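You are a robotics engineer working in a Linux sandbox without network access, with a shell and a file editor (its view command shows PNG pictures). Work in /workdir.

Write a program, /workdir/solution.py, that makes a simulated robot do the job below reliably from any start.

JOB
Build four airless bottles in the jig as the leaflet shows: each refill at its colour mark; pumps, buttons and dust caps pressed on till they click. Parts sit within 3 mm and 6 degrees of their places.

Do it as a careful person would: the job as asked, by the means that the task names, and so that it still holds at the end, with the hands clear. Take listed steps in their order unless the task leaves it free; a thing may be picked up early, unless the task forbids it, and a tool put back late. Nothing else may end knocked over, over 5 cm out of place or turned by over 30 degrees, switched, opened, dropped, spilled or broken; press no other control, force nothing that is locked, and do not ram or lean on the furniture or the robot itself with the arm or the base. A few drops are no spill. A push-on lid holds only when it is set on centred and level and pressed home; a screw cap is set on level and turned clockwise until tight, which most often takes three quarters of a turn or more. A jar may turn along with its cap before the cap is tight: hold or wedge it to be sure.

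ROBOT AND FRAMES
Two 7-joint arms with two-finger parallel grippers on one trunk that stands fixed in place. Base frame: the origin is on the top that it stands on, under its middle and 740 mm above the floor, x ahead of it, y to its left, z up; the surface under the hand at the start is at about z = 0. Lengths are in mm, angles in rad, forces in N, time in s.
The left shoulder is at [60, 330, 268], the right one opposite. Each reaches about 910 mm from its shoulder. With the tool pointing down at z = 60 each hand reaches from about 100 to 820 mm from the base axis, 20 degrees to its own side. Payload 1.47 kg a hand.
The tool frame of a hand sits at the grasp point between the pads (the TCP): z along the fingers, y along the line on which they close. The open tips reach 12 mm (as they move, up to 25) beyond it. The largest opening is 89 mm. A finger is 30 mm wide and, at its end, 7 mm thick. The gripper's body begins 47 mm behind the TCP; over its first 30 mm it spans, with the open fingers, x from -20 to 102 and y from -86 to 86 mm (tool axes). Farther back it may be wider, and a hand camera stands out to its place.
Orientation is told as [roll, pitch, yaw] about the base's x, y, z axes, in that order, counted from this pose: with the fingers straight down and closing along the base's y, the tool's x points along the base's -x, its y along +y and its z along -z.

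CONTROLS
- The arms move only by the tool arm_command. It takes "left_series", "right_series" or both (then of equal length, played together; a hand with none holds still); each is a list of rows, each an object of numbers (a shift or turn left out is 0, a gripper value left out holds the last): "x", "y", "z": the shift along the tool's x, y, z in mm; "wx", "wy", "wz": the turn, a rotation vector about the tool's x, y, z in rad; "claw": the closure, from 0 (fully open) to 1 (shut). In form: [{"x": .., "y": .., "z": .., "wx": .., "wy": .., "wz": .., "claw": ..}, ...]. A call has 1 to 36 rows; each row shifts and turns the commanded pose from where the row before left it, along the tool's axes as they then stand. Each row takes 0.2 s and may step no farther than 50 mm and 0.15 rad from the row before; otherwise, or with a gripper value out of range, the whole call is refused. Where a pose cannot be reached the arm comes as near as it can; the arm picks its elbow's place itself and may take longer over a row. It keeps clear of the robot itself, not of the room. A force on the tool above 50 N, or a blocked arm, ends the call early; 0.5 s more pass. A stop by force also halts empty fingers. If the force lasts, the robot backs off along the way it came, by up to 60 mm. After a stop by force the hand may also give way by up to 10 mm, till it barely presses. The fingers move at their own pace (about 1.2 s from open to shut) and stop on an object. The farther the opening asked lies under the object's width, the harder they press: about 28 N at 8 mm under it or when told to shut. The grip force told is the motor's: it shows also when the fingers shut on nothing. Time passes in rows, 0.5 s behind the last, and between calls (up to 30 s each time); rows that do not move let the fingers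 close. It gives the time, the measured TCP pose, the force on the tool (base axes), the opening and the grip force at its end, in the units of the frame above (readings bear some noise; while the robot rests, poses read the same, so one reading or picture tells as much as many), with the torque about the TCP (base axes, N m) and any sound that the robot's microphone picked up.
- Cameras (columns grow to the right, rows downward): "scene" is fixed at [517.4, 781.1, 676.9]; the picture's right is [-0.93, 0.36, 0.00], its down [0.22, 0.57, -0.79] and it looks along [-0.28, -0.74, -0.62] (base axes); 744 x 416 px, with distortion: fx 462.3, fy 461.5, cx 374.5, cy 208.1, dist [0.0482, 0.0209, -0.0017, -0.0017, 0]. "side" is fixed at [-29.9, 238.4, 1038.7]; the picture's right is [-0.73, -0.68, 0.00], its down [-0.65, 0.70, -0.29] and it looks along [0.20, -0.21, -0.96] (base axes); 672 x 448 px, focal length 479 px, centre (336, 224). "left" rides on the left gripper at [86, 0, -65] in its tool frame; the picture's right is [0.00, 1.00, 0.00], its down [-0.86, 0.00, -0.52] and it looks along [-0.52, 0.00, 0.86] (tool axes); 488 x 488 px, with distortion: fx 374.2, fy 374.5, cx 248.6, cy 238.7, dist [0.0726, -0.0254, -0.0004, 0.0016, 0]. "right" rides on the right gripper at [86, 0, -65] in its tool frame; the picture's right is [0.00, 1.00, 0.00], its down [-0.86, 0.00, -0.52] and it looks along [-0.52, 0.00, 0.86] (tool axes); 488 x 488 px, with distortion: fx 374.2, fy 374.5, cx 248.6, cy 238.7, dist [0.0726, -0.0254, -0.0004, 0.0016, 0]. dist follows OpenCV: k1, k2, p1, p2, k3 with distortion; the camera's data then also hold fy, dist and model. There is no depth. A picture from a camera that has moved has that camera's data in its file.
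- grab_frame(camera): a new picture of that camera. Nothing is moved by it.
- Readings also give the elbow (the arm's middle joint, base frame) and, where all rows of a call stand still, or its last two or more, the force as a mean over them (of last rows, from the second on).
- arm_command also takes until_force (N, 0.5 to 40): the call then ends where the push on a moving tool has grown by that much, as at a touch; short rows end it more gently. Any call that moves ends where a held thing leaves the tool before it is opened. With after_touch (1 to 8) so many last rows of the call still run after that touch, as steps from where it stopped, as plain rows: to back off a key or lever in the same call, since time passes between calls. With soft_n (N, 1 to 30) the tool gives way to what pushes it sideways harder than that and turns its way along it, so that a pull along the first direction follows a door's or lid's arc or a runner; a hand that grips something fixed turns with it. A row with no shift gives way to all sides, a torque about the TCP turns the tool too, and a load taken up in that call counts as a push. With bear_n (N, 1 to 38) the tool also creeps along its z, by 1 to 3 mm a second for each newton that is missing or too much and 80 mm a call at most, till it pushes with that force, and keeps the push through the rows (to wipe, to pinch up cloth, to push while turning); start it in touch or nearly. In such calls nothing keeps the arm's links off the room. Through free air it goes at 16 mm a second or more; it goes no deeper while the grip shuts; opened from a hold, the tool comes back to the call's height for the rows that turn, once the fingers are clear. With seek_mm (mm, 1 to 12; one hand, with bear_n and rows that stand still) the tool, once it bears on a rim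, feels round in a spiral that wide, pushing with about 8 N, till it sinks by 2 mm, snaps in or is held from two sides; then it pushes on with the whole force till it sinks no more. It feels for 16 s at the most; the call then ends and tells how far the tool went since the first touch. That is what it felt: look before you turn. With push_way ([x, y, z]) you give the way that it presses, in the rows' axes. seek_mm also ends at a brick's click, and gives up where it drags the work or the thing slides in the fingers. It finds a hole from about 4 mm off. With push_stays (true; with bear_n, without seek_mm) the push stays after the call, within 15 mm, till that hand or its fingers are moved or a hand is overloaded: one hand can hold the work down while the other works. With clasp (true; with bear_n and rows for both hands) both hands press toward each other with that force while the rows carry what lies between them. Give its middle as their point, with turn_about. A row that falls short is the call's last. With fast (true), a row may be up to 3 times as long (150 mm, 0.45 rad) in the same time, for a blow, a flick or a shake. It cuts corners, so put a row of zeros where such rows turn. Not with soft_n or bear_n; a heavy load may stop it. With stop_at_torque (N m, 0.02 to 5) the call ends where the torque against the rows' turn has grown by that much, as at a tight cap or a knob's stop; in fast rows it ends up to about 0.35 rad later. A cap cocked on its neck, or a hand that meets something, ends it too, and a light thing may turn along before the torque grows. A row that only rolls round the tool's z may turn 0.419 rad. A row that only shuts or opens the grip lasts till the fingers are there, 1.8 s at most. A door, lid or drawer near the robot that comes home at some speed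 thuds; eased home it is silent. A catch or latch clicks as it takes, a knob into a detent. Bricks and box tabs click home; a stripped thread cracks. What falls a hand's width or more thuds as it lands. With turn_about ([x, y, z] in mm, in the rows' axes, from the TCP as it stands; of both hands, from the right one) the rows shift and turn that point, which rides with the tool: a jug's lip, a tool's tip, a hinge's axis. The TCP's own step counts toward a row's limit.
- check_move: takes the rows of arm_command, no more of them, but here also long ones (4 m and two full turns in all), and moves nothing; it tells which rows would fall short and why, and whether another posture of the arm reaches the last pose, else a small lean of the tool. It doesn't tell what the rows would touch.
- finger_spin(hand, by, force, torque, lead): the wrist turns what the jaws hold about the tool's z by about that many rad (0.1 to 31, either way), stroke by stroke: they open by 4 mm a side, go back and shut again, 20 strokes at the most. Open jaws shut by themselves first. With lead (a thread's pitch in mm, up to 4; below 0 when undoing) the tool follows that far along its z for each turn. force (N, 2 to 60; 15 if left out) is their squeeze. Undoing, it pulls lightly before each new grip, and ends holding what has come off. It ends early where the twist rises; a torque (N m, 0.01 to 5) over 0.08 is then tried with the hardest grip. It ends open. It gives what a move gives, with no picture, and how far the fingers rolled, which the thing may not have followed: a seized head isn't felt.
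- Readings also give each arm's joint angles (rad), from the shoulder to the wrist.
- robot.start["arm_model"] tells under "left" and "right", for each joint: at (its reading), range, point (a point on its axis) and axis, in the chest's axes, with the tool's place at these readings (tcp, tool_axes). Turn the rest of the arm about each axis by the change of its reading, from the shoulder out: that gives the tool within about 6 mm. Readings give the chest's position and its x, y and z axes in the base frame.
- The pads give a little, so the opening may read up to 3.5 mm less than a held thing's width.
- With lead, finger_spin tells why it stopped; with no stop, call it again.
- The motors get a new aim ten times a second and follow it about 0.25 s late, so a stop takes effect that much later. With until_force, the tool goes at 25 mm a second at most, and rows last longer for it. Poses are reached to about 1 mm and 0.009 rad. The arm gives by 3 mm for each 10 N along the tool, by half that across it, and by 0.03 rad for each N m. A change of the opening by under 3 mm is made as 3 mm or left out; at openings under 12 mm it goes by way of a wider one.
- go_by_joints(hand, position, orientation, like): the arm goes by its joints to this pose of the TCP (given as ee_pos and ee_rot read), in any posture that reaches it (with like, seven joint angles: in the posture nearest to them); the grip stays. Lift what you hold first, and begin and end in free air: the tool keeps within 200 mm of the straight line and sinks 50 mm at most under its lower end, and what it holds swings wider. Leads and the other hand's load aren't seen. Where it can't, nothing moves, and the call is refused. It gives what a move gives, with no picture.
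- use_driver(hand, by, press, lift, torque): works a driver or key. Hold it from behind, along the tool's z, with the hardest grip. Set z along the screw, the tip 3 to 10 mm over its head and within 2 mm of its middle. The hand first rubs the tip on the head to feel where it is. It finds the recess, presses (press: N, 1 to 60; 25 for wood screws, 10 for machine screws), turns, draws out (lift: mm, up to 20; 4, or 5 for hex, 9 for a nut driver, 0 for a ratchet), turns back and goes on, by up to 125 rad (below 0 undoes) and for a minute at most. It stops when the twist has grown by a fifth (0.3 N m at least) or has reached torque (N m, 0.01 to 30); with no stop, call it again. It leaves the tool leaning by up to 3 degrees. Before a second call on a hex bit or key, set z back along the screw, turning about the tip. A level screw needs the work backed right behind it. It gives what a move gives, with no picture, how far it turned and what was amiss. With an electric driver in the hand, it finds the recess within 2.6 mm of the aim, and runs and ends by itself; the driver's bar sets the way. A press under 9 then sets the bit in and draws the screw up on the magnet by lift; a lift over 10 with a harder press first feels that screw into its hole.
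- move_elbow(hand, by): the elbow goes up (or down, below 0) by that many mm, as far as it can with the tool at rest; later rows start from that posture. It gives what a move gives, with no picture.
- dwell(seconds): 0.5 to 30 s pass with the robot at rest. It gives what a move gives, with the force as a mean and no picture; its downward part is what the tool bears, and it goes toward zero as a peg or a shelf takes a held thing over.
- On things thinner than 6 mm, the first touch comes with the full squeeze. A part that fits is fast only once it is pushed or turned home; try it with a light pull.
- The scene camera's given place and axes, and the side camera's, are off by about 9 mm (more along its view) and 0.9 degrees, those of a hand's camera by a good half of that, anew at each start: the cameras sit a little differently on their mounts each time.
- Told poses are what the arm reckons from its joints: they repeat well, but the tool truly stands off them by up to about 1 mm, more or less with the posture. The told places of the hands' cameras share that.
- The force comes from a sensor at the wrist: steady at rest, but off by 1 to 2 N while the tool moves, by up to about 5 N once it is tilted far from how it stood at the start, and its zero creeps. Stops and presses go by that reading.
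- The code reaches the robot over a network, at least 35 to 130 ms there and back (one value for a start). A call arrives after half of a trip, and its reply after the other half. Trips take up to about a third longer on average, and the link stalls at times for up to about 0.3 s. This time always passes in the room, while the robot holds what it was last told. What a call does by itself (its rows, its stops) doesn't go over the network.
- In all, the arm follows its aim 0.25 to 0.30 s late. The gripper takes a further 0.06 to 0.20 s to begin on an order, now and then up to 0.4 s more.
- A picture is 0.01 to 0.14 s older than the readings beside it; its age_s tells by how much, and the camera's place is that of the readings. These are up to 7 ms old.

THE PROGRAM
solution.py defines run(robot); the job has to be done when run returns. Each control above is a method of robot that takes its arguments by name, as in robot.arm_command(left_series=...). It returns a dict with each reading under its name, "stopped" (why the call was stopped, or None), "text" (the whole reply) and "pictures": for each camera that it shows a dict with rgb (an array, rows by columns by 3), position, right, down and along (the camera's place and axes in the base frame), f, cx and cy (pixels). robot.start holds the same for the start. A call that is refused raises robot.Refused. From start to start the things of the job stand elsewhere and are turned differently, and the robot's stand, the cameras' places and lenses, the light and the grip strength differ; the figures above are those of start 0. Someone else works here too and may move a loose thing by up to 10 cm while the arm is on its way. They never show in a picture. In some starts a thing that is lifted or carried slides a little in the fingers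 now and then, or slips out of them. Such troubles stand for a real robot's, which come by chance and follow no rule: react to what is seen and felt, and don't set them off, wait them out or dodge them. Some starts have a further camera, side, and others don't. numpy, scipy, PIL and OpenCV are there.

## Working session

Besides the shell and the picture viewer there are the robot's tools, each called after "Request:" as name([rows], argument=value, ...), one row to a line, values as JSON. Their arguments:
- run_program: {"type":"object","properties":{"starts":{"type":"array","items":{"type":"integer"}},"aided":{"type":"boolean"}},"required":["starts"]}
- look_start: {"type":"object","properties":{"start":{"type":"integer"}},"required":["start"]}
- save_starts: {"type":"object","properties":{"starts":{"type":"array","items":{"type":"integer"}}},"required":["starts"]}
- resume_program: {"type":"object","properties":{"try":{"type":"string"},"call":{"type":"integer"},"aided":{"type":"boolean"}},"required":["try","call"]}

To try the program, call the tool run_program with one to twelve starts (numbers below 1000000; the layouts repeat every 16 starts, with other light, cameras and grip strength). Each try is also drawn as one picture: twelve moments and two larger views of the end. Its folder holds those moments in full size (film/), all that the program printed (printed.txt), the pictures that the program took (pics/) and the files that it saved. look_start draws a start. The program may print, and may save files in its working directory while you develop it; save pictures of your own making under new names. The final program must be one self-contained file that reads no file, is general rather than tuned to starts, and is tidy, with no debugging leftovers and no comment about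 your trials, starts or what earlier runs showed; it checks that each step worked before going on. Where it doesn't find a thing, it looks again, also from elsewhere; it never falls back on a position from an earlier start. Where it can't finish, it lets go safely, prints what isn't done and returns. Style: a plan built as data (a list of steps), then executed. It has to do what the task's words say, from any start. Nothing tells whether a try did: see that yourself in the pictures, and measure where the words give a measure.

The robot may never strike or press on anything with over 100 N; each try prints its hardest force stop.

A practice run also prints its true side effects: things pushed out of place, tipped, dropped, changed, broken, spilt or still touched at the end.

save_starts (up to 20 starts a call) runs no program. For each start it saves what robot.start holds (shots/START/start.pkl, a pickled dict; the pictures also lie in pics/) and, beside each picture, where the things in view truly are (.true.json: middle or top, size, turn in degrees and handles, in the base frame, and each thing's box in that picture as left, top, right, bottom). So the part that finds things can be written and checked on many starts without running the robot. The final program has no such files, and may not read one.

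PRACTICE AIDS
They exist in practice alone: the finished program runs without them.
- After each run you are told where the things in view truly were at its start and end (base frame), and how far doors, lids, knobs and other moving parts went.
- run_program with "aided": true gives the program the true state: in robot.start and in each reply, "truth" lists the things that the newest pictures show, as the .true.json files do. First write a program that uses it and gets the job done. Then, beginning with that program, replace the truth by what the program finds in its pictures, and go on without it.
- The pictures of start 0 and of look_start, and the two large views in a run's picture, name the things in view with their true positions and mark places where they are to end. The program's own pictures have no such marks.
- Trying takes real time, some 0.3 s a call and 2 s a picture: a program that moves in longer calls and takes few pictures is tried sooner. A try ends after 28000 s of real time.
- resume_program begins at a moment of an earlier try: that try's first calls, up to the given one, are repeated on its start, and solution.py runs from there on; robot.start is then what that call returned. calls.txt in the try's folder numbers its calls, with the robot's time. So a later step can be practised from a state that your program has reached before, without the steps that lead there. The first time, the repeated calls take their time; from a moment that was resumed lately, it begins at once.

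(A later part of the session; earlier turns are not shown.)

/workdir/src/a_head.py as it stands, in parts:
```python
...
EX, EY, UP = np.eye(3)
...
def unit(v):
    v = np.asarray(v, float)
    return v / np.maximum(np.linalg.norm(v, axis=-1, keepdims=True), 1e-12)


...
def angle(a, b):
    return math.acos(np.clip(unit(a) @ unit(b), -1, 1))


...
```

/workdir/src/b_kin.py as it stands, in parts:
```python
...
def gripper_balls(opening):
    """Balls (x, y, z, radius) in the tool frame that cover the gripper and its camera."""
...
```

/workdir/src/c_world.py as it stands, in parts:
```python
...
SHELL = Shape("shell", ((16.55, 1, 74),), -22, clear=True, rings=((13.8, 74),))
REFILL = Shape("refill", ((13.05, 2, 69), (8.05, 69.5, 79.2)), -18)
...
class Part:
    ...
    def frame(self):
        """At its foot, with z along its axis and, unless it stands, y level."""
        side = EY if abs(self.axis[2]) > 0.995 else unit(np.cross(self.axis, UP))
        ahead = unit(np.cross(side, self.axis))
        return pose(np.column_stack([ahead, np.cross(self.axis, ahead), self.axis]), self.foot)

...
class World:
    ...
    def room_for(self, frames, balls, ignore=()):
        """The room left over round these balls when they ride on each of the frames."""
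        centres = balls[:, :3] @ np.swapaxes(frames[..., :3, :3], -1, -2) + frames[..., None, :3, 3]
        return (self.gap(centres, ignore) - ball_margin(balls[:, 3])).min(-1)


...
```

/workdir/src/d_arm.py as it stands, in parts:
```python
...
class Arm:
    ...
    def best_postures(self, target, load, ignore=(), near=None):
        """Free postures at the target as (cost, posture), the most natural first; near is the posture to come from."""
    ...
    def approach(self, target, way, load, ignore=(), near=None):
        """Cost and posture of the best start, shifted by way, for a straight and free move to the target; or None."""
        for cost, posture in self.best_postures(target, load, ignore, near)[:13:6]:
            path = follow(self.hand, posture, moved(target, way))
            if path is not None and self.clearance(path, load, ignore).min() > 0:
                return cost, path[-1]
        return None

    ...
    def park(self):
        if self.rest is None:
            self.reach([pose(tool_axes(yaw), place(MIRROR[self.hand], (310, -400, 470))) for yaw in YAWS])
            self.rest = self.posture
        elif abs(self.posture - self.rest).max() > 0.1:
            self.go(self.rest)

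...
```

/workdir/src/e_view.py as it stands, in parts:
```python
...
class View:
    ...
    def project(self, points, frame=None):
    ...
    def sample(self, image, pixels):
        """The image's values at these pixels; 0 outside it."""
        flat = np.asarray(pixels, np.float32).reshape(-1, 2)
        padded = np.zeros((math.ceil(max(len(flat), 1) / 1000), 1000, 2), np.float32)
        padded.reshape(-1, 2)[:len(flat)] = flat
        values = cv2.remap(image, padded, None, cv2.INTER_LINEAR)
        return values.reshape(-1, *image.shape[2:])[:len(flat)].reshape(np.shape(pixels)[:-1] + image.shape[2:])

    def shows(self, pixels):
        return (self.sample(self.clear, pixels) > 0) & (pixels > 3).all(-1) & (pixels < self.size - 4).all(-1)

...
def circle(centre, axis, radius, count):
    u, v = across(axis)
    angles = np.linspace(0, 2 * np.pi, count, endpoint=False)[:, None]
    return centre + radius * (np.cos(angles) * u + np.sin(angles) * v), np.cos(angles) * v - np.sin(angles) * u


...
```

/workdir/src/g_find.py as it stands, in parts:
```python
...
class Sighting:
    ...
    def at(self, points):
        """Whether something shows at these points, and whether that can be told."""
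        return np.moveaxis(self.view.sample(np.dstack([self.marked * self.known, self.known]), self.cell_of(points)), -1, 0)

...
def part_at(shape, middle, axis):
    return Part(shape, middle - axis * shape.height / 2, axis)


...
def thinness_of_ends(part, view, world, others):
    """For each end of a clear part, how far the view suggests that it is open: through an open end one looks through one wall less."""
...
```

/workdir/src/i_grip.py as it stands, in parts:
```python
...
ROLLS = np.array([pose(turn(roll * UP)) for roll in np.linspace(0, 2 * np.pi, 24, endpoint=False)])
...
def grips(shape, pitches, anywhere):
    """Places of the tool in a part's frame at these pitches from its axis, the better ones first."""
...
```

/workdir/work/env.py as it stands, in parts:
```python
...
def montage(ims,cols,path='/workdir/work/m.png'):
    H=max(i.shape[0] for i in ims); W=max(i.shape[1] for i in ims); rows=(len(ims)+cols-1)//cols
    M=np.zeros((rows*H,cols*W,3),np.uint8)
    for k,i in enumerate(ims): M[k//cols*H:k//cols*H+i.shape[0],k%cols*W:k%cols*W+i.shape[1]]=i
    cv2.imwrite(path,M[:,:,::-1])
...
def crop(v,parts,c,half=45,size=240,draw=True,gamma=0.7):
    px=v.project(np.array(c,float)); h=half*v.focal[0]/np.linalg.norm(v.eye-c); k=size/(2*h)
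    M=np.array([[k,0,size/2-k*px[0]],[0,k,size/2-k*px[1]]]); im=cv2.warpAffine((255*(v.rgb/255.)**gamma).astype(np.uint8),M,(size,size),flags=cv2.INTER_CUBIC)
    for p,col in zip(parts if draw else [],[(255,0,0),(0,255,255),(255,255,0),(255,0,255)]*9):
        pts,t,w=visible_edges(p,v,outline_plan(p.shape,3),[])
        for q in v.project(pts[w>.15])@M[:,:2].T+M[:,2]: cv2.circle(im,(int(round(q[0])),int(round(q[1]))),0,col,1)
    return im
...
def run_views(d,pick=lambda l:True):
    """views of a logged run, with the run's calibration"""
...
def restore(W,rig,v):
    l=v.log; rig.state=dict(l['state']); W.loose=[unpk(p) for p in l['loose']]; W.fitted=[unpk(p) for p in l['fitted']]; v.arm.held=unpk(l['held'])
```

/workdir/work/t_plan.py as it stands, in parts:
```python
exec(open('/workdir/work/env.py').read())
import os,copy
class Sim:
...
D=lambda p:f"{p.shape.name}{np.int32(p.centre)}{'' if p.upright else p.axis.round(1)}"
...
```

```bash
cd /workdir && grep -v '      \.' runs/023_start9/out.txt | awk '$2+0>=162 && $2+0<=300' | grep -vE 'find_parts|confirm left' | cut -c1-200 | head -70
```

```text
        shell[132.  231.9  16.5][0.98 0.22 0.  ](0.55[-0.   0.3])
        pump[372.5 242.5  27.8](0.71)
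        button[ 278.4 -178.6   18.3](0.89[ 0.  -1.2])
        button[ 260.5 -262.6   18.3](0.86[ 0.  -0.8])
[ 162  245.0]  > check_seat  shell[289.4 150.5  53. ](0.00) [] False
[ 162  245.0]   > seen_on_seat shell[289.4 150.5  53. ](0.00) [] 
[ 162  245.0]   < seen_on_seat shell[289.1 151.3  52.6](0.51)  0.0s
[ 162  245.0]  < check_seat None  0.0s
[ 162  245.0] < fit_part None  1.1s
[ 162  245.0] > fit_part  shell 3
[ 162  245.0]  > choose_move  shell[289.5 212.5  53. ](0.00)
[ 162  245.0]  < choose_move [Move(left shell[132.  231.9  16.5][0.98 0.22 0.  ](0.55[-0.   0.3]) -> shell[232.7 -83.5  47. ](0.00) pitch 54 open 51.1 toolz [-0.52 -0.33 -0.79]) False]  0.8s
[ 162  245.0]  > pick Move(left shell[132.  231.9  16.5][0.98 0.22 0.  ](0.55[-0.   0.3]) -> shell[232.7 -83.5  47. ](0.00) pitch 54 open 51.1 toolz [-0.52 -0.33 -0.79])
[ 165  248.6]   < confirm None shell[131.7 232.4  16.5][0.98 0.2  0.  ](0.55[-0.   0.3]) 0.0s
[ 167  249.9]   < confirm None shell[131.6 232.3  16.4][0.98 0.19 0.  ](0.55[-0.   0.3]) 0.0s
[ 171  259.0]  < pick None  0.2s
[ 171  259.0]  > set_down left shell[232.7 -83.5  47. ](0.00) [ 0.3   0.21  0.45  2.13  0.84  1.31 -2.31] 51.10
[ 173  263.3]   > measure_hold left
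[ 174  263.3]   < measure_hold [0. 0. 0.] shell[-22.9   0.3  39.7][ 0.81  0.   -0.59](0.68) 0.2s
[ 178  270.2]   > look_round  [233.15 -83.38  46.82] [ 0. -0.  1.]
[ 194  293.6]   < look_round []  0.3s
[ 194  293.6]   > review  [233.15 -83.38  46.82] []
[ 194  293.6]   < review None [shell[232.6 -82.9  47. ][-0. -0. -1.](0.59[ 0.6 -0.6])] 1.4s
[ 194  293.6]  < set_down None  2.0s
[ 194  293.6]  > choose_move  shell[289.5 212.5  53. ](0.00)
[ 194  293.6]  < choose_move [Move(left shell[232.6 -82.9  47. ][-0. -0. -1.](0.59[ 0.6 -0.6]) -> shell[424.7 -35.5  26.5][0.5  0.87 0.  ](0.00) pitch 126 open 51.1 toolz [ 0.78  0.21 -0.59]) False]  
[ 194  293.6]  > pick Move(left shell[232.6 -82.9  47. ][-0. -0. -1.](0.59[ 0.6 -0.6]) -> shell[424.7 -35.5  26.5][0.5  0.87 0.  ](0.00) pitch 126 open 51.1 toolz [ 0.78  0.21 -0.59])
[ 202  308.8]   < confirm None shell[231.5 -82.8  47. ][ 0.  0. -1.](0.59[ 0.6 -0.6]) 0.0s
[ 204  310.9]   < confirm None shell[231.5 -82.6  47. ][ 0.  0. -1.](0.59[ 0.6 -0.6]) 0.0s
[ 208  320.2]  < pick None  0.3s
[ 208  320.2]  > set_down left shell[424.7 -35.5  26.5][0.5  0.87 0.  ](0.00) [ 1.37  0.53 -0.4   1.71 -0.38  1.26  2.21] 51.10
[ 211  326.4]   > measure_hold left
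[ 212  326.4]   < measure_hold [0. 0. 0.] shell[ 4.7  0.2 20.3][ 0.81 -0.01  0.59](0.86) 0.1s
[ 216  333.3]   > look_round  [424.55 -36.2   26.83] [0.5  0.87 0.  ]
[ 234  370.8]   < look_round []  0.3s
[ 234  370.8]   > review  [424.55 -36.2   26.83] []
[ 234  370.8]   < review None [shell[423.6 -35.9  26.4][-0.5  -0.87 -0.  ](0.75[ 0. -0.])] 0.6s
[ 234  370.8]  < set_down None  1.1s
[ 234  370.8]  > choose_move  shell[289.5 212.5  53. ](0.00)
[ 234  370.8]  < choose_move [Move(left shell[423.6 -35.9  26.4][-0.5  -0.87 -0.  ](0.75[ 0. -0.]) -> shell[289.5 212.5  53. ](0.00) pitch 23 open 51.1 toolz [ 0.37  0.85 -0.38]) True]  0.5s
[ 234  370.8]  > pick Move(left shell[423.6 -35.9  26.4][-0.5  -0.87 -0.  ](0.75[ 0. -0.]) -> shell[289.5 212.5  53. ](0.00) pitch 23 open 51.1 toolz [ 0.37  0.85 -0.38])
[ 241  386.1]   < confirm None shell[423.5 -36.4  26.5][-0.49 -0.87  0.  ](0.75[ 0. -0.]) 0.0s
[ 243  387.1]   < confirm None shell[423.4 -36.1  26.5][-0.49 -0.87  0.  ](0.75[ 0. -0.]) 0.0s
[ 247  396.3]  < pick None  0.2s
[ 247  396.3]  > insert Move(left shell[423.4 -36.1  26.5][-0.49 -0.87  0.  ](0.75[ 0. -0.]) -> shell[289.5 212.5  53. ](0.00) pitch 23 open 51.1 toolz [ 0.37  0.85 -0.38]) shell[289.5 212.5  53. ](0.
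[ 250  401.7]   > aim left shell[289.5 212.5  53. ](0.00)
[ 251  403.2]    > measure_hold left shell[289.5 212.5  53. ](0.00)
[ 252  403.2]    < measure_hold [-0.2  -0.25 -0.11] shell[ 2.8  0.4 46.7][-0.39 -0.   -0.92](0.75) 0.1s
[ 252  403.2]   < aim shell[289.3 212.3  52.9](0.00)  0.2s
[ 253  404.3]   > feel_way_in left 
[ 255  408.7]   < feel_way_in [0. 0. 0.]  0.0s
[ 257  411.0]  < insert False  0.2s
[ 258  411.0]  > check_seat  shell[289.5 212.5  53. ](0.00) [] False
[ 258  411.0]   > seen_on_seat shell[289.5 212.5  53. ](0.00) [] 
[ 258  411.0]   < seen_on_seat shell[288.5 212.7  52.1](0.54)  0.1s
[ 258  411.0]  < check_seat None  0.1s
[ 258  411.0] < fit_part None  7.7s
[ 258  411.0] > fit_part  refill 0
[ 258  411.0]  > choose_move  refill[289.3  26.5  59.6]blue(0.00)
[ 258  411.0]  < choose_move [Move(left refill[326.6 430.7  49.6]blue(0.91) -> refill[289.3  26.5  72.6](0.00) pitch 0 open 44.1 toolz [ 0.  0. -1.]) True]  0.2s
[ 258  411.0]  > pick Move(left refill[326.6 430.7  49.6]blue(0.91) -> refill[289.3  26.5  72.6](0.00) pitch 0 open 44.1 toolz [ 0.  0. -1.])
[ 262  416.1]   < confirm None refill[326.6 430.8  49.6]blue(0.91) 0.0s
[ 264  417.2]   < confirm None refill[326.6 430.7  49.6]blue(0.91) 0.0s
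[ 268  426.2]  < pick None  0.2s
[ 268  426.2]  > insert Move(left refill[326.6 430.7  49.6]blue(0.91) -> refill[289.3  26.5  72.6](0.00) pitch 0 open 44.1 toolz [ 0.  0. -1.]) refill[289.3  26.5  59.6]blue(0.00)
[ 270  429.9]   > aim left refill[289.3  26.5  59.6]blue(0.00)
[ 271  431.7]    > measure_hold left refill[289.3  26.5  59.6]blue(0.00)
[ 272  431.7]    < measure_hold [-0.56  0.59 -0.04] refill[ 0.2  0.2 44.4][-0.01  0.   -1.  ](0.84) 0.1s
[ 272  431.7]   < aim refill[288.7  27.1  59.6]blue(0.00)  0.1s
[ 273  432.8]   > feel_way_in left 
```

```bash
cd /workdir && cat > work/v_end.py <<'EOF'
exec(open('work/env.py').read())
run=sys.argv[1]; ims=[]
for spec in sys.argv[2:]:
    a,b,x,y,z=map(float,spec.split(','))
    W,rig,V=run_views(run,lambda l:a<=l['n']<=b)
    for v in V:
        c=np.array([x,y,z])
        if v.shows(v.project(c)):
            im=crop(v,[],c,55,300); cv2.putText(im,f"{v.n} {(v.eye-c).round(0)}",(2,12),0,0.4,(255,255,0)); ims.append(im)
montage(ims,4)
EOF
python3 work/v_end.py 023_start9 95,167,132,232,16 179,194,232,-83,47 216,243,424,-36,26
```

```text
(no output)
```

View /workdir/work/m.png

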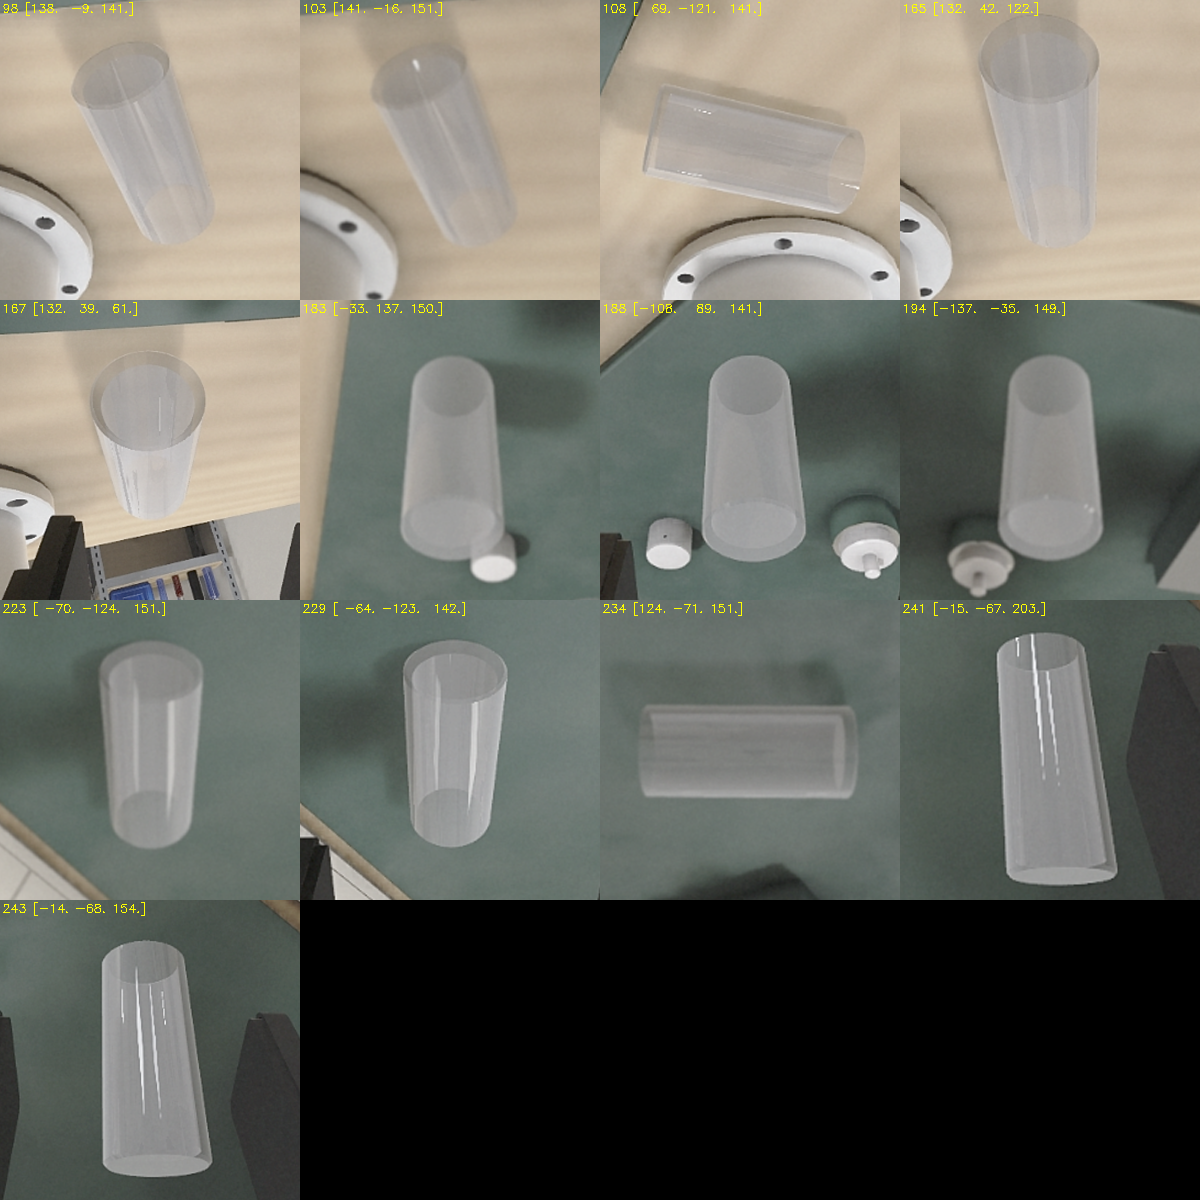

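```bash
cd /workdir && cat > work/t_end2.py <<'EOF'
exec(open('work/env.py').read())
def dbg(run,a,b,shape,c,ax):
    W,rig,V=run_views(run,lambda l:a<=l['n']<=b)
    restore(W,rig,V[0]); p=part_at(shape,np.array(c,float),unit(ax)); others=[o for o in W.loose if np.linalg.norm(o.centre-p.centre)>30]
    for view in V:
        part=p
        inner = np.concatenate([circle(part.at(h), part.axis, r, r + 2)[0] for h in np.linspace(0, part.shape.height, 9) for r in (3, 7, 10)])
        way, pixels = inner - view.eye, view.project(inner)
        off = np.array([np.linalg.norm(view.eye - end + way * ((end - view.eye) @ part.axis / (way @ part.axis + 1e-9))[:, None], axis=1) for end in (part.foot, part.at(part.shape.height))])
        through, past = off < part.shape.radius - 4.5, off > part.shape.radius + 1.5
        t=view.sample(view.tones,pixels)
        print(view.n,thinness_of_ends(p,view,W,others),[ (g.sum(),np.median(t[g],0).round(2) if g.sum() else None) for g in (through[0]&past[1],through[1]&past[0],past.all(0))])
dbg('023_start9',95,167,SHELL,(132,232,16.5),(-.98,-.2,0))
dbg('023_start9',216,243,SHELL,(423.6,-35.9,26.4),(.5,.87,0))
dbg('023_start9',179,194,SHELL,(232.6,-82.9,47),(0,0,-1))
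EOF
python3 work/t_end2.py
```

```text
95 [0. 0.] [(np.int64(26), array([0., 0., 0.], dtype=float32)), (np.int64(28), array([0., 0., 0.], dtype=float32)), (np.int64(174), array([0., 0., 0.], dtype=float32))]
98 [-0.08  0.08] [(np.int64(36), array([ 4.91, -0.05,  0.06], dtype=float32)), (np.int64(45), array([ 5.12, -0.07,  0.07], dtype=float32)), (np.int64(123), array([ 5.04, -0.03,  0.02], dtype=float32))]
103 [-0.08  0.08] [(np.int64(34), array([ 4.82, -0.06,  0.07], dtype=float32)), (np.int64(44), array([ 5.02, -0.07,  0.08], dtype=float32)), (np.int64(131), array([ 4.94, -0.04,  0.04], dtype=float32))]
108 [-0.03  0.03] [(np.int64(26), array([ 4.94, -0.07,  0.1 ], dtype=float32)), (np.int64(26), array([ 5.06, -0.08,  0.1 ], dtype=float32)), (np.int64(179), array([ 4.99, -0.05,  0.05], dtype=float32))]
111 [-0.19  0.19] [(np.int64(36), array([ 4.94, -0.06,  0.07], dtype=float32)), (np.int64(40), array([ 5.09, -0.08,  0.09], dtype=float32)), (np.int64(127), array([ 5.03, -0.05,  0.04], dtype=float32))]
113 [0. 0.] [(np.int64(39), array([ 4.96, -0.06,  0.07], dtype=float32)), (np.int64(45), array([0., 0., 0.], dtype=float32)), (np.int64(118), array([0., 0., 0.], dtype=float32))]
120 [0. 0.] [(np.int64(27), array([ 4.93, -0.07,  0.08], dtype=float32)), (np.int64(32), array([ 2.93, -0.05,  0.08], dtype=float32)), (np.int64(160), array([ 3.14, -0.03,  0.07], dtype=float32))]
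126 [0. 0.] [(np.int64(27), array([ 3.4 , -0.02,  0.06], dtype=float32)), (np.int64(32), array([ 4.5 , -0.11,  0.13], dtype=float32)), (np.int64(161), array([ 3.41, -0.05,  0.08], dtype=float32))]
129 [0. 0.] [(np.int64(46), array([ 4.91, -0.05,  0.05], dtype=float32)), (np.int64(50), array([ 3.26, -0.04,  0.09], dtype=float32)), (np.int64(95), array([ 4.6 , -0.03,  0.04], dtype=float32))]
131 [0. 0.] [(np.int64(53), array([ 4.93, -0.05,  0.04], dtype=float32)), (np.int64(58), array([ 3.19, -0.05,  0.07], dtype=float32)), (np.int64(70), array([ 3.37, -0.04,  0.05], dtype=float32))]
138 [0. 0.] [(np.int64(26), array([ 4.84, -0.05,  0.06], dtype=float32)), (np.int64(32), array([ 3.08, -0.02,  0.03], dtype=float32)), (np.int64(161), array([ 4.65, -0.03,  0.05], dtype=float32))]
144 [0.06 0.  ] [(np.int64(26), array([ 4.92, -0.07,  0.08], dtype=float32)), (np.int64(32), array([ 3.47, -0.03,  0.07], dtype=float32)), (np.int64(162), array([ 4.98, -0.05,  0.05], dtype=float32))]
147 [0. 0.] [(np.int64(54), array([ 3.48, -0.02,  0.06], dtype=float32)), (np.int64(61), array([ 3.53, -0.04,  0.07], dtype=float32)), (np.int64(64), array([ 3.51, -0.03,  0.07], dtype=float32))]
149 [0. 0.] [(np.int64(69), array([ 3.57, -0.03,  0.05], dtype=float32)), (np.int64(73), array([ 3.4 , -0.03,  0.04], dtype=float32)), (np.int64(21), array([ 3.46, -0.03,  0.05], dtype=float32))]
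156 [0.13 0.  ] [(np.int64(26), array([ 4.99, -0.07,  0.08], dtype=float32)), (np.int64(32), array([0., 0., 0.], dtype=float32)), (np.int64(163), array([0., 0., 0.], dtype=float32))]
162 [0.13 0.  ] [(np.int64(26), array([ 4.91, -0.07,  0.09], dtype=float32)), (np.int64(32), array([0., 0., 0.], dtype=float32)), (np.int64(167), array([0., 0., 0.], dtype=float32))]
165 [-0.08  0.08] [(np.int64(41), array([ 4.91, -0.04,  0.04], dtype=float32)), (np.int64(52), array([ 5.13, -0.06,  0.06], dtype=float32)), (np.int64(102), array([ 5.07, -0.03,  0.01], dtype=float32))]
167 [ 0. -0.] [(np.int64(75), array([ 5.01, -0.03,  0.02], dtype=float32)), (np.int64(79), array([ 5.22, -0.03,  0.02], dtype=float32)), (np.int64(3), array([ 5.27, -0.02, -0.  ], dtype=float32))]
223 [ 0.01 -0.01] [(np.int64(37), array([ 4.74, -0.  ,  0.02], dtype=float32)), (np.int64(47), array([4.8 , 0.01, 0.02], dtype=float32)), (np.int64(124), array([ 4.89, -0.01,  0.01], dtype=float32))]
229 [ 0.02 -0.02] [(np.int64(37), array([4.8, 0. , 0. ], dtype=float32)), (np.int64(47), array([4.87, 0.02, 0.  ], dtype=float32)), (np.int64(115), array([ 4.95,  0.  , -0.  ], dtype=float32))]
234 [-0.02  0.02] [(np.int64(26), array([4.54, 0.04, 0.03], dtype=float32)), (np.int64(26), array([4.54, 0.03, 0.04], dtype=float32)), (np.int64(182), array([4.62, 0.01, 0.02], dtype=float32))]
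241 [-0.24  0.24] [(np.int64(26), array([4.93, 0.01, 0.01], dtype=float32)), (np.int64(28), array([4.64, 0.02, 0.01], dtype=float32)), (np.int64(173), array([ 4.8,  0. , -0. ], dtype=float32))]
243 [-0.2  0.2] [(np.int64(26), array([4.89, 0.01, 0.01], dtype=float32)), (np.int64(31), array([4.67, 0.02, 0.01], dtype=float32)), (np.int64(167), array([ 4.82,  0.  , -0.01], dtype=float32))]
183 [-0.22  0.22] [(np.int64(40), array([ 4.94, -0.  ,  0.01], dtype=float32)), (np.int64(49), array([4.7 , 0.  , 0.03], dtype=float32)), (np.int64(108), array([ 4.84, -0.  ,  0.02], dtype=float32))]
188 [-0.19  0.19] [(np.int64(38), array([ 4.95,  0.  , -0.01], dtype=float32)), (np.int64(47), array([4.74, 0.01, 0.01], dtype=float32)), (np.int64(112), array([ 4.87, -0.  ,  0.01], dtype=float32))]
194 [-0.21  0.21] [(np.int64(39), array([ 4.9 , -0.01,  0.01], dtype=float32)), (np.int64(49), array([4.68, 0.  , 0.03], dtype=float32)), (np.int64(109), array([ 4.8 , -0.02,  0.03], dtype=float32))]
```

```bash
cd /workdir && cat runs/023_start5/out.txt | grep -vE '^\[[^]]*\] +\. |find_parts|> confirm' | awk '/fit_part  refill 1/{f=1} f' | grep -vE '^        (shell|pump|button|dust)' | cut -c1-190 | head -90; grep -m3 -A22 '< take_stock' runs/023_start5/out.txt | grep refill | cut -c1-120 | head -4
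```

```text
[ 213  318.1] > fit_part  refill 1
[ 213  318.1]  > choose_move  refill[289.6  89.1  59.6]yellow(0.00)
[ 213  318.1]  ! choose_move Trouble no refill can be reached
[ 213  318.1] ! fit_part Trouble no refill can be reached
[ 213  318.1] > recover  no refill can be reached 0
[ 255  373.4]  > take_stock  []
[ 255  373.4]   > look_round  [ 164.4  -127.04   16.59] [-1.  0. -0.]
[ 268  408.3]   < look_round []  0.2s
[ 268  408.3]   > review  [ 164.4  -127.04   16.59] []
[ 268  408.3]   < review None [dust cap[ 164.6 -127.    16.6][-1.  0. -0.](0.74[-0.5  0.5])] 0.9s
[ 268  408.3]   > look_round  [ 539.16 -155.06   16.6 ] [ 0.98 -0.21 -0.  ]
[ 282  430.9]   < look_round []  0.2s
[ 282  430.9]   > review  [ 539.16 -155.06   16.6 ] []
[ 282  430.9]   < review None [dust cap[ 539.2 -155.4   16.6][ 0.98 -0.21 -0.  ](0.72[-0.9  0.9])] 0.9s
[ 282  430.9]   > look_round  [554.42 358.44  13.09] [ 1.   -0.03  0.  ]
[ 296  456.9]   < look_round []  0.2s
[ 296  456.9]   > review  [554.42 358.44  13.09] []
[ 296  456.9]   < review None [refill[554.6 358.4  13. ][ 1.   -0.03  0.  ]yellow(0.74)] 1.2s
[ 296  456.9]  < take_stock None 
        refill[402.9 360.2  49.6]pink(0.89)
        refill[234.3 363.2  49.6]green(0.77)
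        refill[554.6 358.4  13. ][ 1.   -0.03  0.  ]yellow(0.74)
[ 296  456.9] < recover None  16.4s
[ 296  456.9] > fit_part  refill 1
[ 296  456.9]  > choose_move  refill[289.6  89.1  59.6]yellow(0.00)
[ 296  456.9]  ! choose_move Trouble no refill can be reached
[ 296  456.9] ! fit_part Trouble no refill can be reached
[ 296  456.9] > recover  no refill can be reached 1
[ 375  555.0]  > take_stock  []
[ 375  555.0]   > look_round  [ 164.17 -127.17   16.56] [-1.  0. -0.]
[ 387  591.9]   < look_round []  0.3s
[ 387  591.9]   > review  [ 164.17 -127.17   16.56] []
[ 387  591.9]   < review None [dust cap[ 164.6 -127.    16.5][-1.  0. -0.](0.70[-0.4  0.4])] 1.1s
[ 387  591.9]   > look_round  [ 538.92 -155.32   16.59] [ 0.97 -0.23 -0.  ]
[ 400  612.4]   < look_round []  0.3s
[ 400  612.4]   > review  [ 538.92 -155.32   16.59] []
[ 400  612.4]   < review None [dust cap[ 539.1 -155.4   16.5][ 0.97 -0.22 -0.  ](0.63[-0.8  0.8])] 1.9s
[ 400  612.4]   > look_round  [554.28 358.33  13.06] [ 1.   -0.03  0.  ]
[ 413  639.3]   < look_round []  0.3s
[ 413  639.3]   > review  [554.28 358.33  13.06] []
[ 413  639.3]   < review None [refill[553.5 357.6  17.6][ 0.98 -0.   -0.17]yellow(0.51)] 2.1s
[ 413  639.3]  < take_stock None 
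        refill[402.9 360.1  49.6]pink(0.89)
        refill[234.4 363.1  49.6]green(0.88)
        refill[553.5 357.6  17.6][ 0.98 -0.   -0.17]yellow(0.51)
[ 413  639.3] < recover None  26.8s
[ 413  639.3] > fit_part  refill 1
[ 413  639.3]  > choose_move  refill[289.6  89.1  59.6]yellow(0.00)
[ 413  639.3]  < choose_move [Move(left refill[553.5 357.6  17.6][ 0.98 -0.   -0.17]yellow(0.51) -> refill[440.9 460.9  23. ][0.5  0.87 0.  ](0.00) pitch 90 open 35.1 toolz [-0.15 -0.5  -0.8
[ 413  639.3]  > pick Move(left refill[553.5 357.6  17.6][ 0.98 -0.   -0.17]yellow(0.51) -> refill[440.9 460.9  23. ][0.5  0.87 0.  ](0.00) pitch 90 open 35.1 toolz [-0.15 -0.5  -0.85])
[ 418  649.2]   ! confirm Trouble the refill is not where it was seen
[ 418  649.2]  ! pick Trouble the refill is not where it was seen
[ 418  649.2] ! fit_part Trouble the refill is not where it was seen
[ 418  649.2] > recover  the refill is not where it was seen 2
[ 459  697.3]  > take_stock  []
[ 459  697.3]   > look_round  [ 164.36 -126.86   16.55] [-1. -0. -0.]
[ 472  734.3]   < look_round []  0.3s
[ 472  734.3]   > review  [ 164.36 -126.86   16.55] []
[ 472  734.3]   < review None [dust cap[ 164.4 -126.9   16.5][-1. -0. -0.](0.75[-0.5  0.5])] 1.1s
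[ 472  734.3]   > look_round  [ 539.03 -155.26   16.59] [ 0.97 -0.23 -0.  ]
[ 485  755.6]   < look_round []  0.3s
[ 485  755.6]   > review  [ 539.03 -155.26   16.59] []
[ 485  755.6]   < review None [dust cap[ 539.2 -155.5   16.6][ 0.98 -0.22 -0.  ](0.69[-1.1  1.1])] 1.1s
[ 485  755.6]   > look_round  [554.48 358.42  13.1 ] [ 1.   -0.03  0.  ]
[ 498  781.3]   < look_round []  0.3s
[ 498  781.3]   > review  [554.48 358.42  13.1 ] []
[ 498  781.3]   < review None [refill[545.1 359.5  16.5][-1.    0.01  0.  ]yellow(0.46)] 3.2s
[ 498  781.3]  < take_stock None 
        refill[402.8 360.2  49.6]pink(0.89)
        refill[234.2 363.1  49.6]green(0.82)
        refill[545.1 359.5  16.5][-1.    0.01  0.  ]yellow(0.46)
[ 498  781.3] < recover None  21.2s
[ 498  781.3] > fit_part  refill 1
[ 498  781.3]  > choose_move  refill[289.6  89.1  59.6]yellow(0.00)
[ 498  781.3]  < choose_move [Move(left refill[545.1 359.5  16.5][-1.    0.01  0.  ]yellow(0.46) -> refill[440.9 460.9  23. ][-1. -0.  0.](0.00) pitch 90 open 44.1 toolz [-0.   -0.5  -0.87])
[ 498  781.3]  > pick Move(left refill[545.1 359.5  16.5][-1.    0.01  0.  ]yellow(0.46) -> refill[440.9 460.9  23. ][-1. -0.  0.](0.00) pitch 90 open 44.1 toolz [-0.   -0.5  -0.87])
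[ 504  796.0]   < confirm None refill[545.1 359.8  16.5][-1.    0.03  0.  ]yellow(0.46) 0.0s
[ 506  797.1]   < confirm None refill[545.1 359.8  16.5][-1.    0.04  0.  ]yellow(0.46) 0.1s
[ 509  804.2]  ! pick Trouble the refill is not in the fingers
[ 509  804.2] ! fit_part Trouble the refill is not in the fingers
[ 509  804.2] > recover  the refill is not in the fingers 3
[ 590  906.8]  > take_stock  []
[ 590  906.8]   > look_round  [ 164.17 -127.07   16.55] [-1.  0. -0.]
[ 602  948.4]   < look_round []  0.3s
[ 602  948.4]   > review  [ 164.17 -127.07   16.55] []
[ 602  948.4]   < review None [dust cap[ 164.5 -127.1   16.5][-1. -0. -0.](0.72[-0.4  0.4])] 1.1s
[ 602  948.4]   > look_round  [ 538.91 -155.23   16.59] [ 0.97 -0.23 -0.  ]
[ 615  969.5]   < look_round []  0.3s
[ 615  969.5]   > review  [ 538.91 -155.23   16.59] []
[ 615  969.5]   < review None [dust cap[ 539.3 -155.5   16.6][ 0.97 -0.23 -0.  ](0.64[-0.7  0.7])] 2.0s
        refill[403.  360.1  49.6]pink(0.88)
        refill[234.2 362.9  49.6]green(0.88)
        refill[315.1 406.   49.6]blue(0.87)
        refill[554.4 358.2  13. ][ 1.   -0.03  0.  ]yellow(0.69)
```

```bash
cd /workdir && cat > work/v_over.py <<'EOF'
exec(open('work/env.py').read())
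run=sys.argv[1]; ims=[]; half=float(sys.argv[2])
for spec in sys.argv[3:]:
    a,b,x,y,z=map(float,spec.split(','))
    W,rig,V=run_views(run,lambda l:a<=l['n']<=b)
    for v in V:
        c=np.array([x,y,z]); restore(W,rig,v)
        if v.shows(v.project(c)):
            im=crop(v,[p for p in W.loose if np.linalg.norm(p.centre-c)<60],c,half,300); cv2.putText(im,f"{v.n} {(v.eye-c).round(0)}",(2,12),0,0.4,(255,0,0)); ims.append(im)
print(W.leaflet, W.mat_low,W.mat_high)
montage(ims[:16],4)
EOF
python3 work/v_over.py 023_start5 70 283,296,554,358,13 401,418,554,358,13 486,506,554,358,13 616,690,620,362,13
```

```text
[[  1.    -0.     0.   519.35]
 [  0.     1.     0.   120.44]
 [  0.     0.     1.     0.  ]
 [  0.     0.     0.     1.  ]] [ 187.88 -320.12] [507.88 559.88]
```

View /workdir/work/m.png

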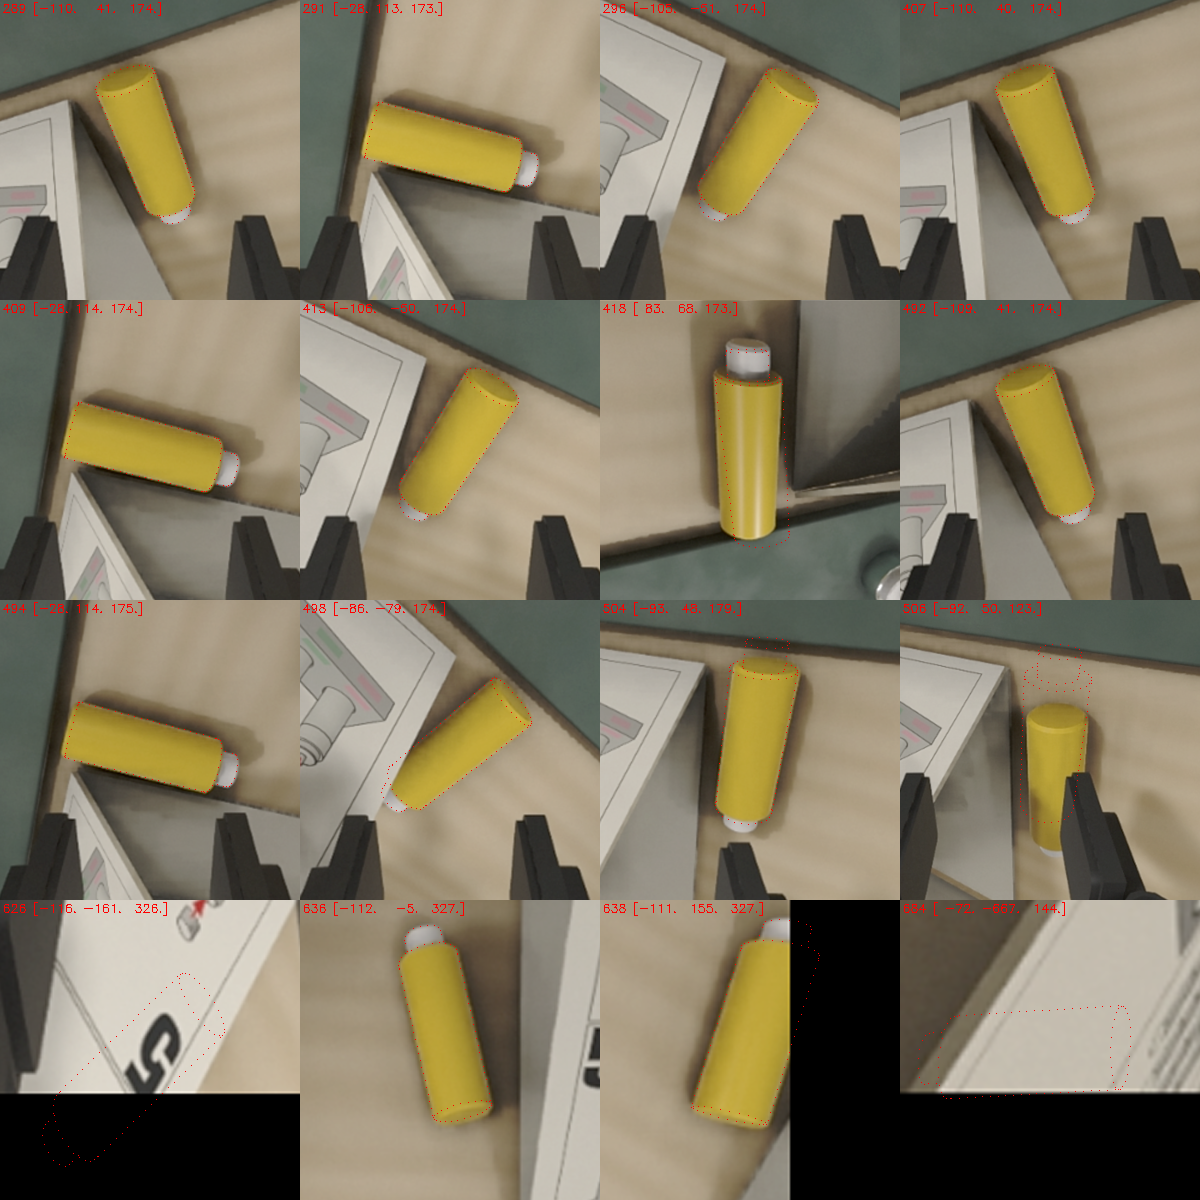

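```bash
cd /workdir && grep -E '^\[ 50[4-9] ' runs/023_start5/out.txt | grep '   \. ' | cut -c1-150; cat src/b_kin.py | sed -n 1,150p | grep -vE '^\s*$' | awk '/def gripper_balls/,/^def tool_error|^def link/' | head -30; grep -n "def tip_reach" -A4 src/b_kin.py; cat work/t_plan.py
```

```text
[ 505  797.1]       . l 2  [547.7 371.   81.6] F [ 0.6 -0.5 -0.2] w 43.5   
[ 507  798.0]       . l 1  [547.2 371.3  75.7] F [ 0.6 -0.5 -0.3] w 43.5   
[ 508  802.8]       . l 21 {'until_force': 4.0} [547.7 372.5  36.9] F [ 0.7 -0.4 -0.5] w 43.5   
[ 509  804.2]       . l 1  [547.6 372.4  36.7] F [ 0.7 -0.4 -0.4] w 16.7   
def gripper_balls(opening):
    """Balls (x, y, z, radius) in the tool frame that cover the gripper and its camera."""
    tip, half = tip_reach(opening), opening / 2
    knuckle_y = np.interp(opening, [0, 35, 45, 89], [46, 61, 66, 78])
    knuckle_z = np.interp(opening, [0, 35, 45, 89], [-44, -47, -51, -68])
    side = [(x, half + 3.5, tip - back, 4) for x in (-11.5, -4, 4, 11.5) for back in (3.7, 10)]
    side += [(x, half + 6.8, tip - back, 7.5) for x in (-8, 0, 8) for back in (19, 32)]
    side += [(0, half + 11, tip - 44, 12), (0, (half + 11 + knuckle_y) / 2, (tip - 44 + knuckle_z) / 2, 12), (0, knuckle_y, knuckle_z, 13)]
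    side += [(x, y, -58, 14) for x in (-11, 11) for y in (14, 42)]
    side += [(0, 29, -80, 31), (0, 22, -115, 37), (-47, 8, -93, 17), (-47, 8, -111, 17)]
    middle = [(96, 0, -84, 24), (66, 0, -106, 13), (48, 0, -118, 13)]
    return np.array(side + [(x, -y, z, r) for x, y, z, r in side] + middle, float)
def axis_turns(index, angles):
    """Rotation matrices about z (even joints) or y (odd joints)."""
    cos, sin = np.cos(angles), np.sin(angles)
    out = np.tile(np.eye(3), (len(angles), 1, 1))
    i, j = (0, 1) if index % 2 == 0 else (2, 0)
    out[:, i, i], out[:, j, j], out[:, j, i], out[:, i, j] = cos, cos, sin, -sin
    return out
def link_frames(hand, postures):
37:def tip_reach(opening):
38-    """How far the fingertips stand beyond the TCP at this opening."""
39-    return float(np.interp(opening, [0, 15, 35, 50, 62, 75, 89], [24.2, 25, 24.7, 23.2, 21, 17.5, 12]))
40-
41-
exec(open('/workdir/work/env.py').read())
import os,copy
class Sim:
    class Refused(Exception): pass
    def __init__(s,st): s.start=st
    def go_by_joints(s,hand,position,orientation,like): return {hand+'_joint angles':like,hand+'_ee_pos':position,hand+'_ee_rot':orientation,'stopped':None}
D=lambda p:f"{p.shape.name}{np.int32(p.centre)}{'' if p.upright else p.axis.round(1)}"
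def make(s):
    d,m,order=pickle.load(open(f'/workdir/work/cache{s}.pkl','rb')); W=World(*d); W.colours=order
    W.loose=[unpk(p) for p in pickle.load(open(f'/workdir/work/parts{s}.pkl','rb'))]
    st=pickle.load(open(f'/workdir/shots/{s}/start.pkl','rb')); rig=Rig(Sim(st),W)
    for a in rig.arms.values(): a.park()
    return W,rig
def bring(rig,seat,notes,only=None):
    W=rig.world
    for k in range(5):
        t=time.time()
        try: m=choose_move(rig,seat) if only is None else next_move(rig,[only],seat)
        except Trouble as e: notes.append(f'FAIL {e} '+' '.join(D(p) for p in ([only] if only else W.loose) if p.shape is seat.shape and p.colour==seat.colour)); return
        m,final=m; a=m.arm; q=np.array([m.above_pick,m.above_goal]); flag=''
        try:
            a.go(m.above_pick); rig.state[a.hand+'_grip_width']=2*m.part.shape.radius; a.held=m.part.carried(inverse(m.part.frame@m.at_pick)); W.loose.remove(m.part); a.go(m.above_goal)
        except NoWay as e: flag=' NOROUTE '+str(a.held is not None)
        a.held=None
        if m.part in W.loose: W.loose.remove(m.part)
        if not final or flag or time.time()-t>12 or m.at_pick[2,2]>-.95: notes.append(f"{a.hand[0]} {D(m.part)} {'seat' if final else ('up%.0f'%np.degrees(angle(m.goal.axis,UP))) if m.goal.axis[2]>.5 else 'lay'} p{np.degrees(angle(m.at_pick[:3,2],-UP)):.0f} o{m.opening-2*m.part.shape.radius:.0f} {time.time()-t:.0f}s{flag}")
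        if final: W.fitted.append(seat); return
        m.goal=part_at(m.goal.shape,np.r_[m.goal.centre[:2],10+(m.goal.shape.height/2 if m.goal.axis[2]>.5 else m.goal.shape.radius)],UP if m.goal.axis[2]>.5 else m.goal.axis); m.goal.colour=m.part.colour; m.goal.score=.8; W.loose.append(m.goal); only=only and m.goal
    notes.append('FAIL loops')
if __name__=='__main__' and len(sys.argv)>1 and sys.argv[1].isdigit():
  for s in map(int,sys.argv[1:]):
    W,rig=make(s); notes=[]
    for p in W.loose:
        if s==9 and p.shape is SHELL and not p.upright: p.foot,p.axis=p.at(74),-p.axis
    for shape in SHAPES:
        for hole in range(4): bring(rig,seat_of(W,shape,hole),notes)
    for n in notes: print(s,n)
```

```bash
cd /workdir && cat src/b_kin.py | head -75; sed -n '/def measure_leaflet/,$p' src/f_room.py
```

```text
# ---------------------------------------------------------------------------------- the arms' shape
# All of it is given for the right arm, stretched upward on its foot. The left arm is its mirror image.

FOOT = np.array([60.0, -330.0, 0.0])
JOINT_POINTS = np.array([[0, 0, 268], [0, 0, 268], [0, 0, 561], [52.5, 0, 561], [-25, 0, 903.5], [-25, 0, 903.5], [-101, 0, 1000.5]])
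TOOL_AT_ZERO = pose(np.diag([-1.0, -1.0, 1.0]), [-101, 0, 1150.4])
JOINT_LOW = np.array([-3.054, -2.024, -3.054, -0.052, -3.054, -1.658, -3.054])
JOINT_HIGH = np.array([3.054, 2.059, 3.054, 3.159, 3.054, 3.106, 3.054])
JOINT_MARGIN = np.array([0.1, 0.1, 0.1, 0.04, 0.1, 0.1, 0.12])
MIRROR = {"right": np.eye(4), "left": np.diag([1.0, -1.0, 1.0, 1.0])}
CAMERA_MOUNT = pose(np.array([[0, 1, 0], [-0.8562, 0, -0.5166], [-0.5166, 0, 0.8562]]).T, [86.3, 0, -64.2])

# Capsules round the links: link, one end, other end, radius.
LINK_CAPSULES = [
    (0, (0, 0, 0), (0, 0, 150), 50), (1, (0, 0, 200), (0, 0, 268), 54),
    (2, (0, 68, 268), (0, 68, 365), 54), (2, (0, 0, 375), (0, 0, 375), 50),
    (3, (0, 0, 440), (5, 0, 500), 46), (3, (52, 32, 561), (52, -40, 561), 52),
    (4, (52, -78, 561), (-20, -68, 648), 50), (4, (-25, -10, 655), (-25, 0, 755), 46),
    (5, (-25, -25, 800), (-25, -52, 903), 42), (6, (-25, 22, 903), (-101, 0, 913), 46),
    (6, (-62, 0, 950), (-62, 0, 950), 38), (6, (-101, 0, 950), (-101, 0, 985), 44)]


def link_balls():
    balls = []
    for link, a, b, radius in LINK_CAPSULES:
        count = 1 + math.ceil(np.linalg.norm(np.subtract(b, a)) / 45)
        balls += [(link, *centre, radius) for centre in np.linspace(a, b, count)]
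    balls = np.array(balls)
    return balls[:, 0].astype(int), balls[:, 1:4], balls[:, 4]


BALL_LINK, BALL_CENTRE, BALL_RADIUS = link_balls()


def tip_reach(opening):
    """How far the fingertips stand beyond the TCP at this opening."""
    return float(np.interp(opening, [0, 15, 35, 50, 62, 75, 89], [24.2, 25, 24.7, 23.2, 21, 17.5, 12]))


def gripper_balls(opening):
    """Balls (x, y, z, radius) in the tool frame that cover the gripper and its camera."""
    tip, half = tip_reach(opening), opening / 2
    knuckle_y = np.interp(opening, [0, 35, 45, 89], [46, 61, 66, 78])
    knuckle_z = np.interp(opening, [0, 35, 45, 89], [-44, -47, -51, -68])
    side = [(x, half + 3.5, tip - back, 4) for x in (-11.5, -4, 4, 11.5) for back in (3.7, 10)]
    side += [(x, half + 6.8, tip - back, 7.5) for x in (-8, 0, 8) for back in (19, 32)]
    side += [(0, half + 11, tip - 44, 12), (0, (half + 11 + knuckle_y) / 2, (tip - 44 + knuckle_z) / 2, 12), (0, knuckle_y, knuckle_z, 13)]
    side += [(x, y, -58, 14) for x in (-11, 11) for y in (14, 42)]
    side += [(0, 29, -80, 31), (0, 22, -115, 37), (-47, 8, -93, 17), (-47, 8, -111, 17)]
    middle = [(96, 0, -84, 24), (66, 0, -106, 13), (48, 0, -118, 13)]
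    return np.array(side + [(x, -y, z, r) for x, y, z, r in side] + middle, float)


def axis_turns(index, angles):
    """Rotation matrices about z (even joints) or y (odd joints)."""
    cos, sin = np.cos(angles), np.sin(angles)
    out = np.tile(np.eye(3), (len(angles), 1, 1))
    i, j = (0, 1) if index % 2 == 0 else (2, 0)
    out[:, i, i], out[:, j, j], out[:, j, i], out[:, i, j] = cos, cos, sin, -sin
    return out


def link_frames(hand, postures):
    """For each posture, the motions of the foot and the seven links away from the stretched pose."""
    postures = np.atleast_2d(postures)
    frames = np.empty((len(postures), 8, 4, 4))
    frames[:, 0] = MIRROR[hand] @ pose(origin=FOOT)
    for i, point in enumerate(JOINT_POINTS):
        joint = np.tile(np.eye(4), (len(postures), 1, 1))
        joint[:, :3, :3] = axis_turns(i, postures[:, i])
        joint[:, :3, 3] = point - joint[:, :3, :3] @ point
        frames[:, i + 1] = frames[:, i] @ joint
    return frames
def measure_leaflet(views, world):
    half = LEAFLET_SIZE[0] / 2
    edges = joined([segment((0, -half, 3), (0, half, 3), 12)] + [segment((0, y, 0), (0, y, 250), 8) for y in (-half, half)])

    def outline(view, values):
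        frame = level_frame(*values[:2], 0, values[2] / 100) @ pose(turn(LEAFLET_LEAN * EY))
        return place(frame, edges[0]), edges[1] @ frame[:3, :3].T, np.ones(len(edges[0]))

    guesses = [(world.mat_high[0] + 10, (world.mat_low[1] + world.mat_high[1]) / 2 + shift, 0) for shift in (-20, 0, 20)]
    values = max((fit_edges(views, outline, guess, (8, 15, 2), (8, 5, 3, 2)) for guess in guesses), key=lambda v: edge_match(views, outline, v))
    world.leaflet = level_frame(*values[:2], 0, values[2] / 100)
```

```bash
cd /workdir && cat > work/t_dbg.py <<'EOF'
exec(open('/workdir/work/t_plan.py').read())
def from_run(run,n):
    W,rig,V=run_views(run,lambda l:l['n']==n); v=V[0]; restore(W,rig,v)
    rig.robot=Sim(rig.state)
    for a in rig.arms.values(): a.held=None; a.aim=a.told
    for a in sorted(rig.arms.values(),key=lambda a:a is not v.arm): a.park()
    return W,rig
if __name__=='__main__' and len(sys.argv)==1:
  for n in (296,684):
    W,rig=from_run('023_start5',n)
    p=[p for p in W.loose if p.colour=='yellow'][0]; print(D(p))
    for spare in (18,9,5):
      for g in grips(REFILL,(1.57,1.25,1.9,2.2,2.45,0.9,-1.25,-1.9),True):
        picks=p.frame@ROLLS@g; room=np.minimum(W.room_for(picks,gripper_balls(26.1),[p]),W.room_for(picks,gripper_balls(26.1+spare)))
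        if room.max()>0:
            i=room.argmax(); a=rig.arms['left']
            print(spare,'pitch',round(np.degrees(angle(g[:3,2],-UP))),g[:3,3].round(0),'n',(room>0).sum(),'room',room.max().round(1),picks[i][:3,2],len(a.best_postures(picks[i],gripper_balls(26.1+spare))),a.approach(picks[i],110*UP,gripper_balls(26.1+spare)) is not None)
EOF
python3 work/t_dbg.py | awk 'NR<45'
```

```text
refill[554 358  13][ 1. -0.  0.]
5 pitch 90 [20.  0. 17.] n 1 room 0.8 [-0.01 -0.26 -0.97] 24 True
5 pitch 90 [23.  0. 17.] n 1 room 0.9 [-0.01 -0.26 -0.97] 24 True
5 pitch 109 [22.  0. 24.] n 1 room 0.8 [ 0.31 -0.26 -0.91] 24 True
refill[629 364  13][1.  0.2 0. ]
18 pitch 72 [-22.   0.  24.] n 1 room 0.3 [-0.25 -0.31 -0.92] 0 False
9 pitch 72 [-22.   0.  24.] n 1 room 0.6 [-0.25 -0.31 -0.92] 0 False
5 pitch 72 [-22.   0.  24.] n 1 room 0.8 [-0.25 -0.31 -0.92] 0 False
```

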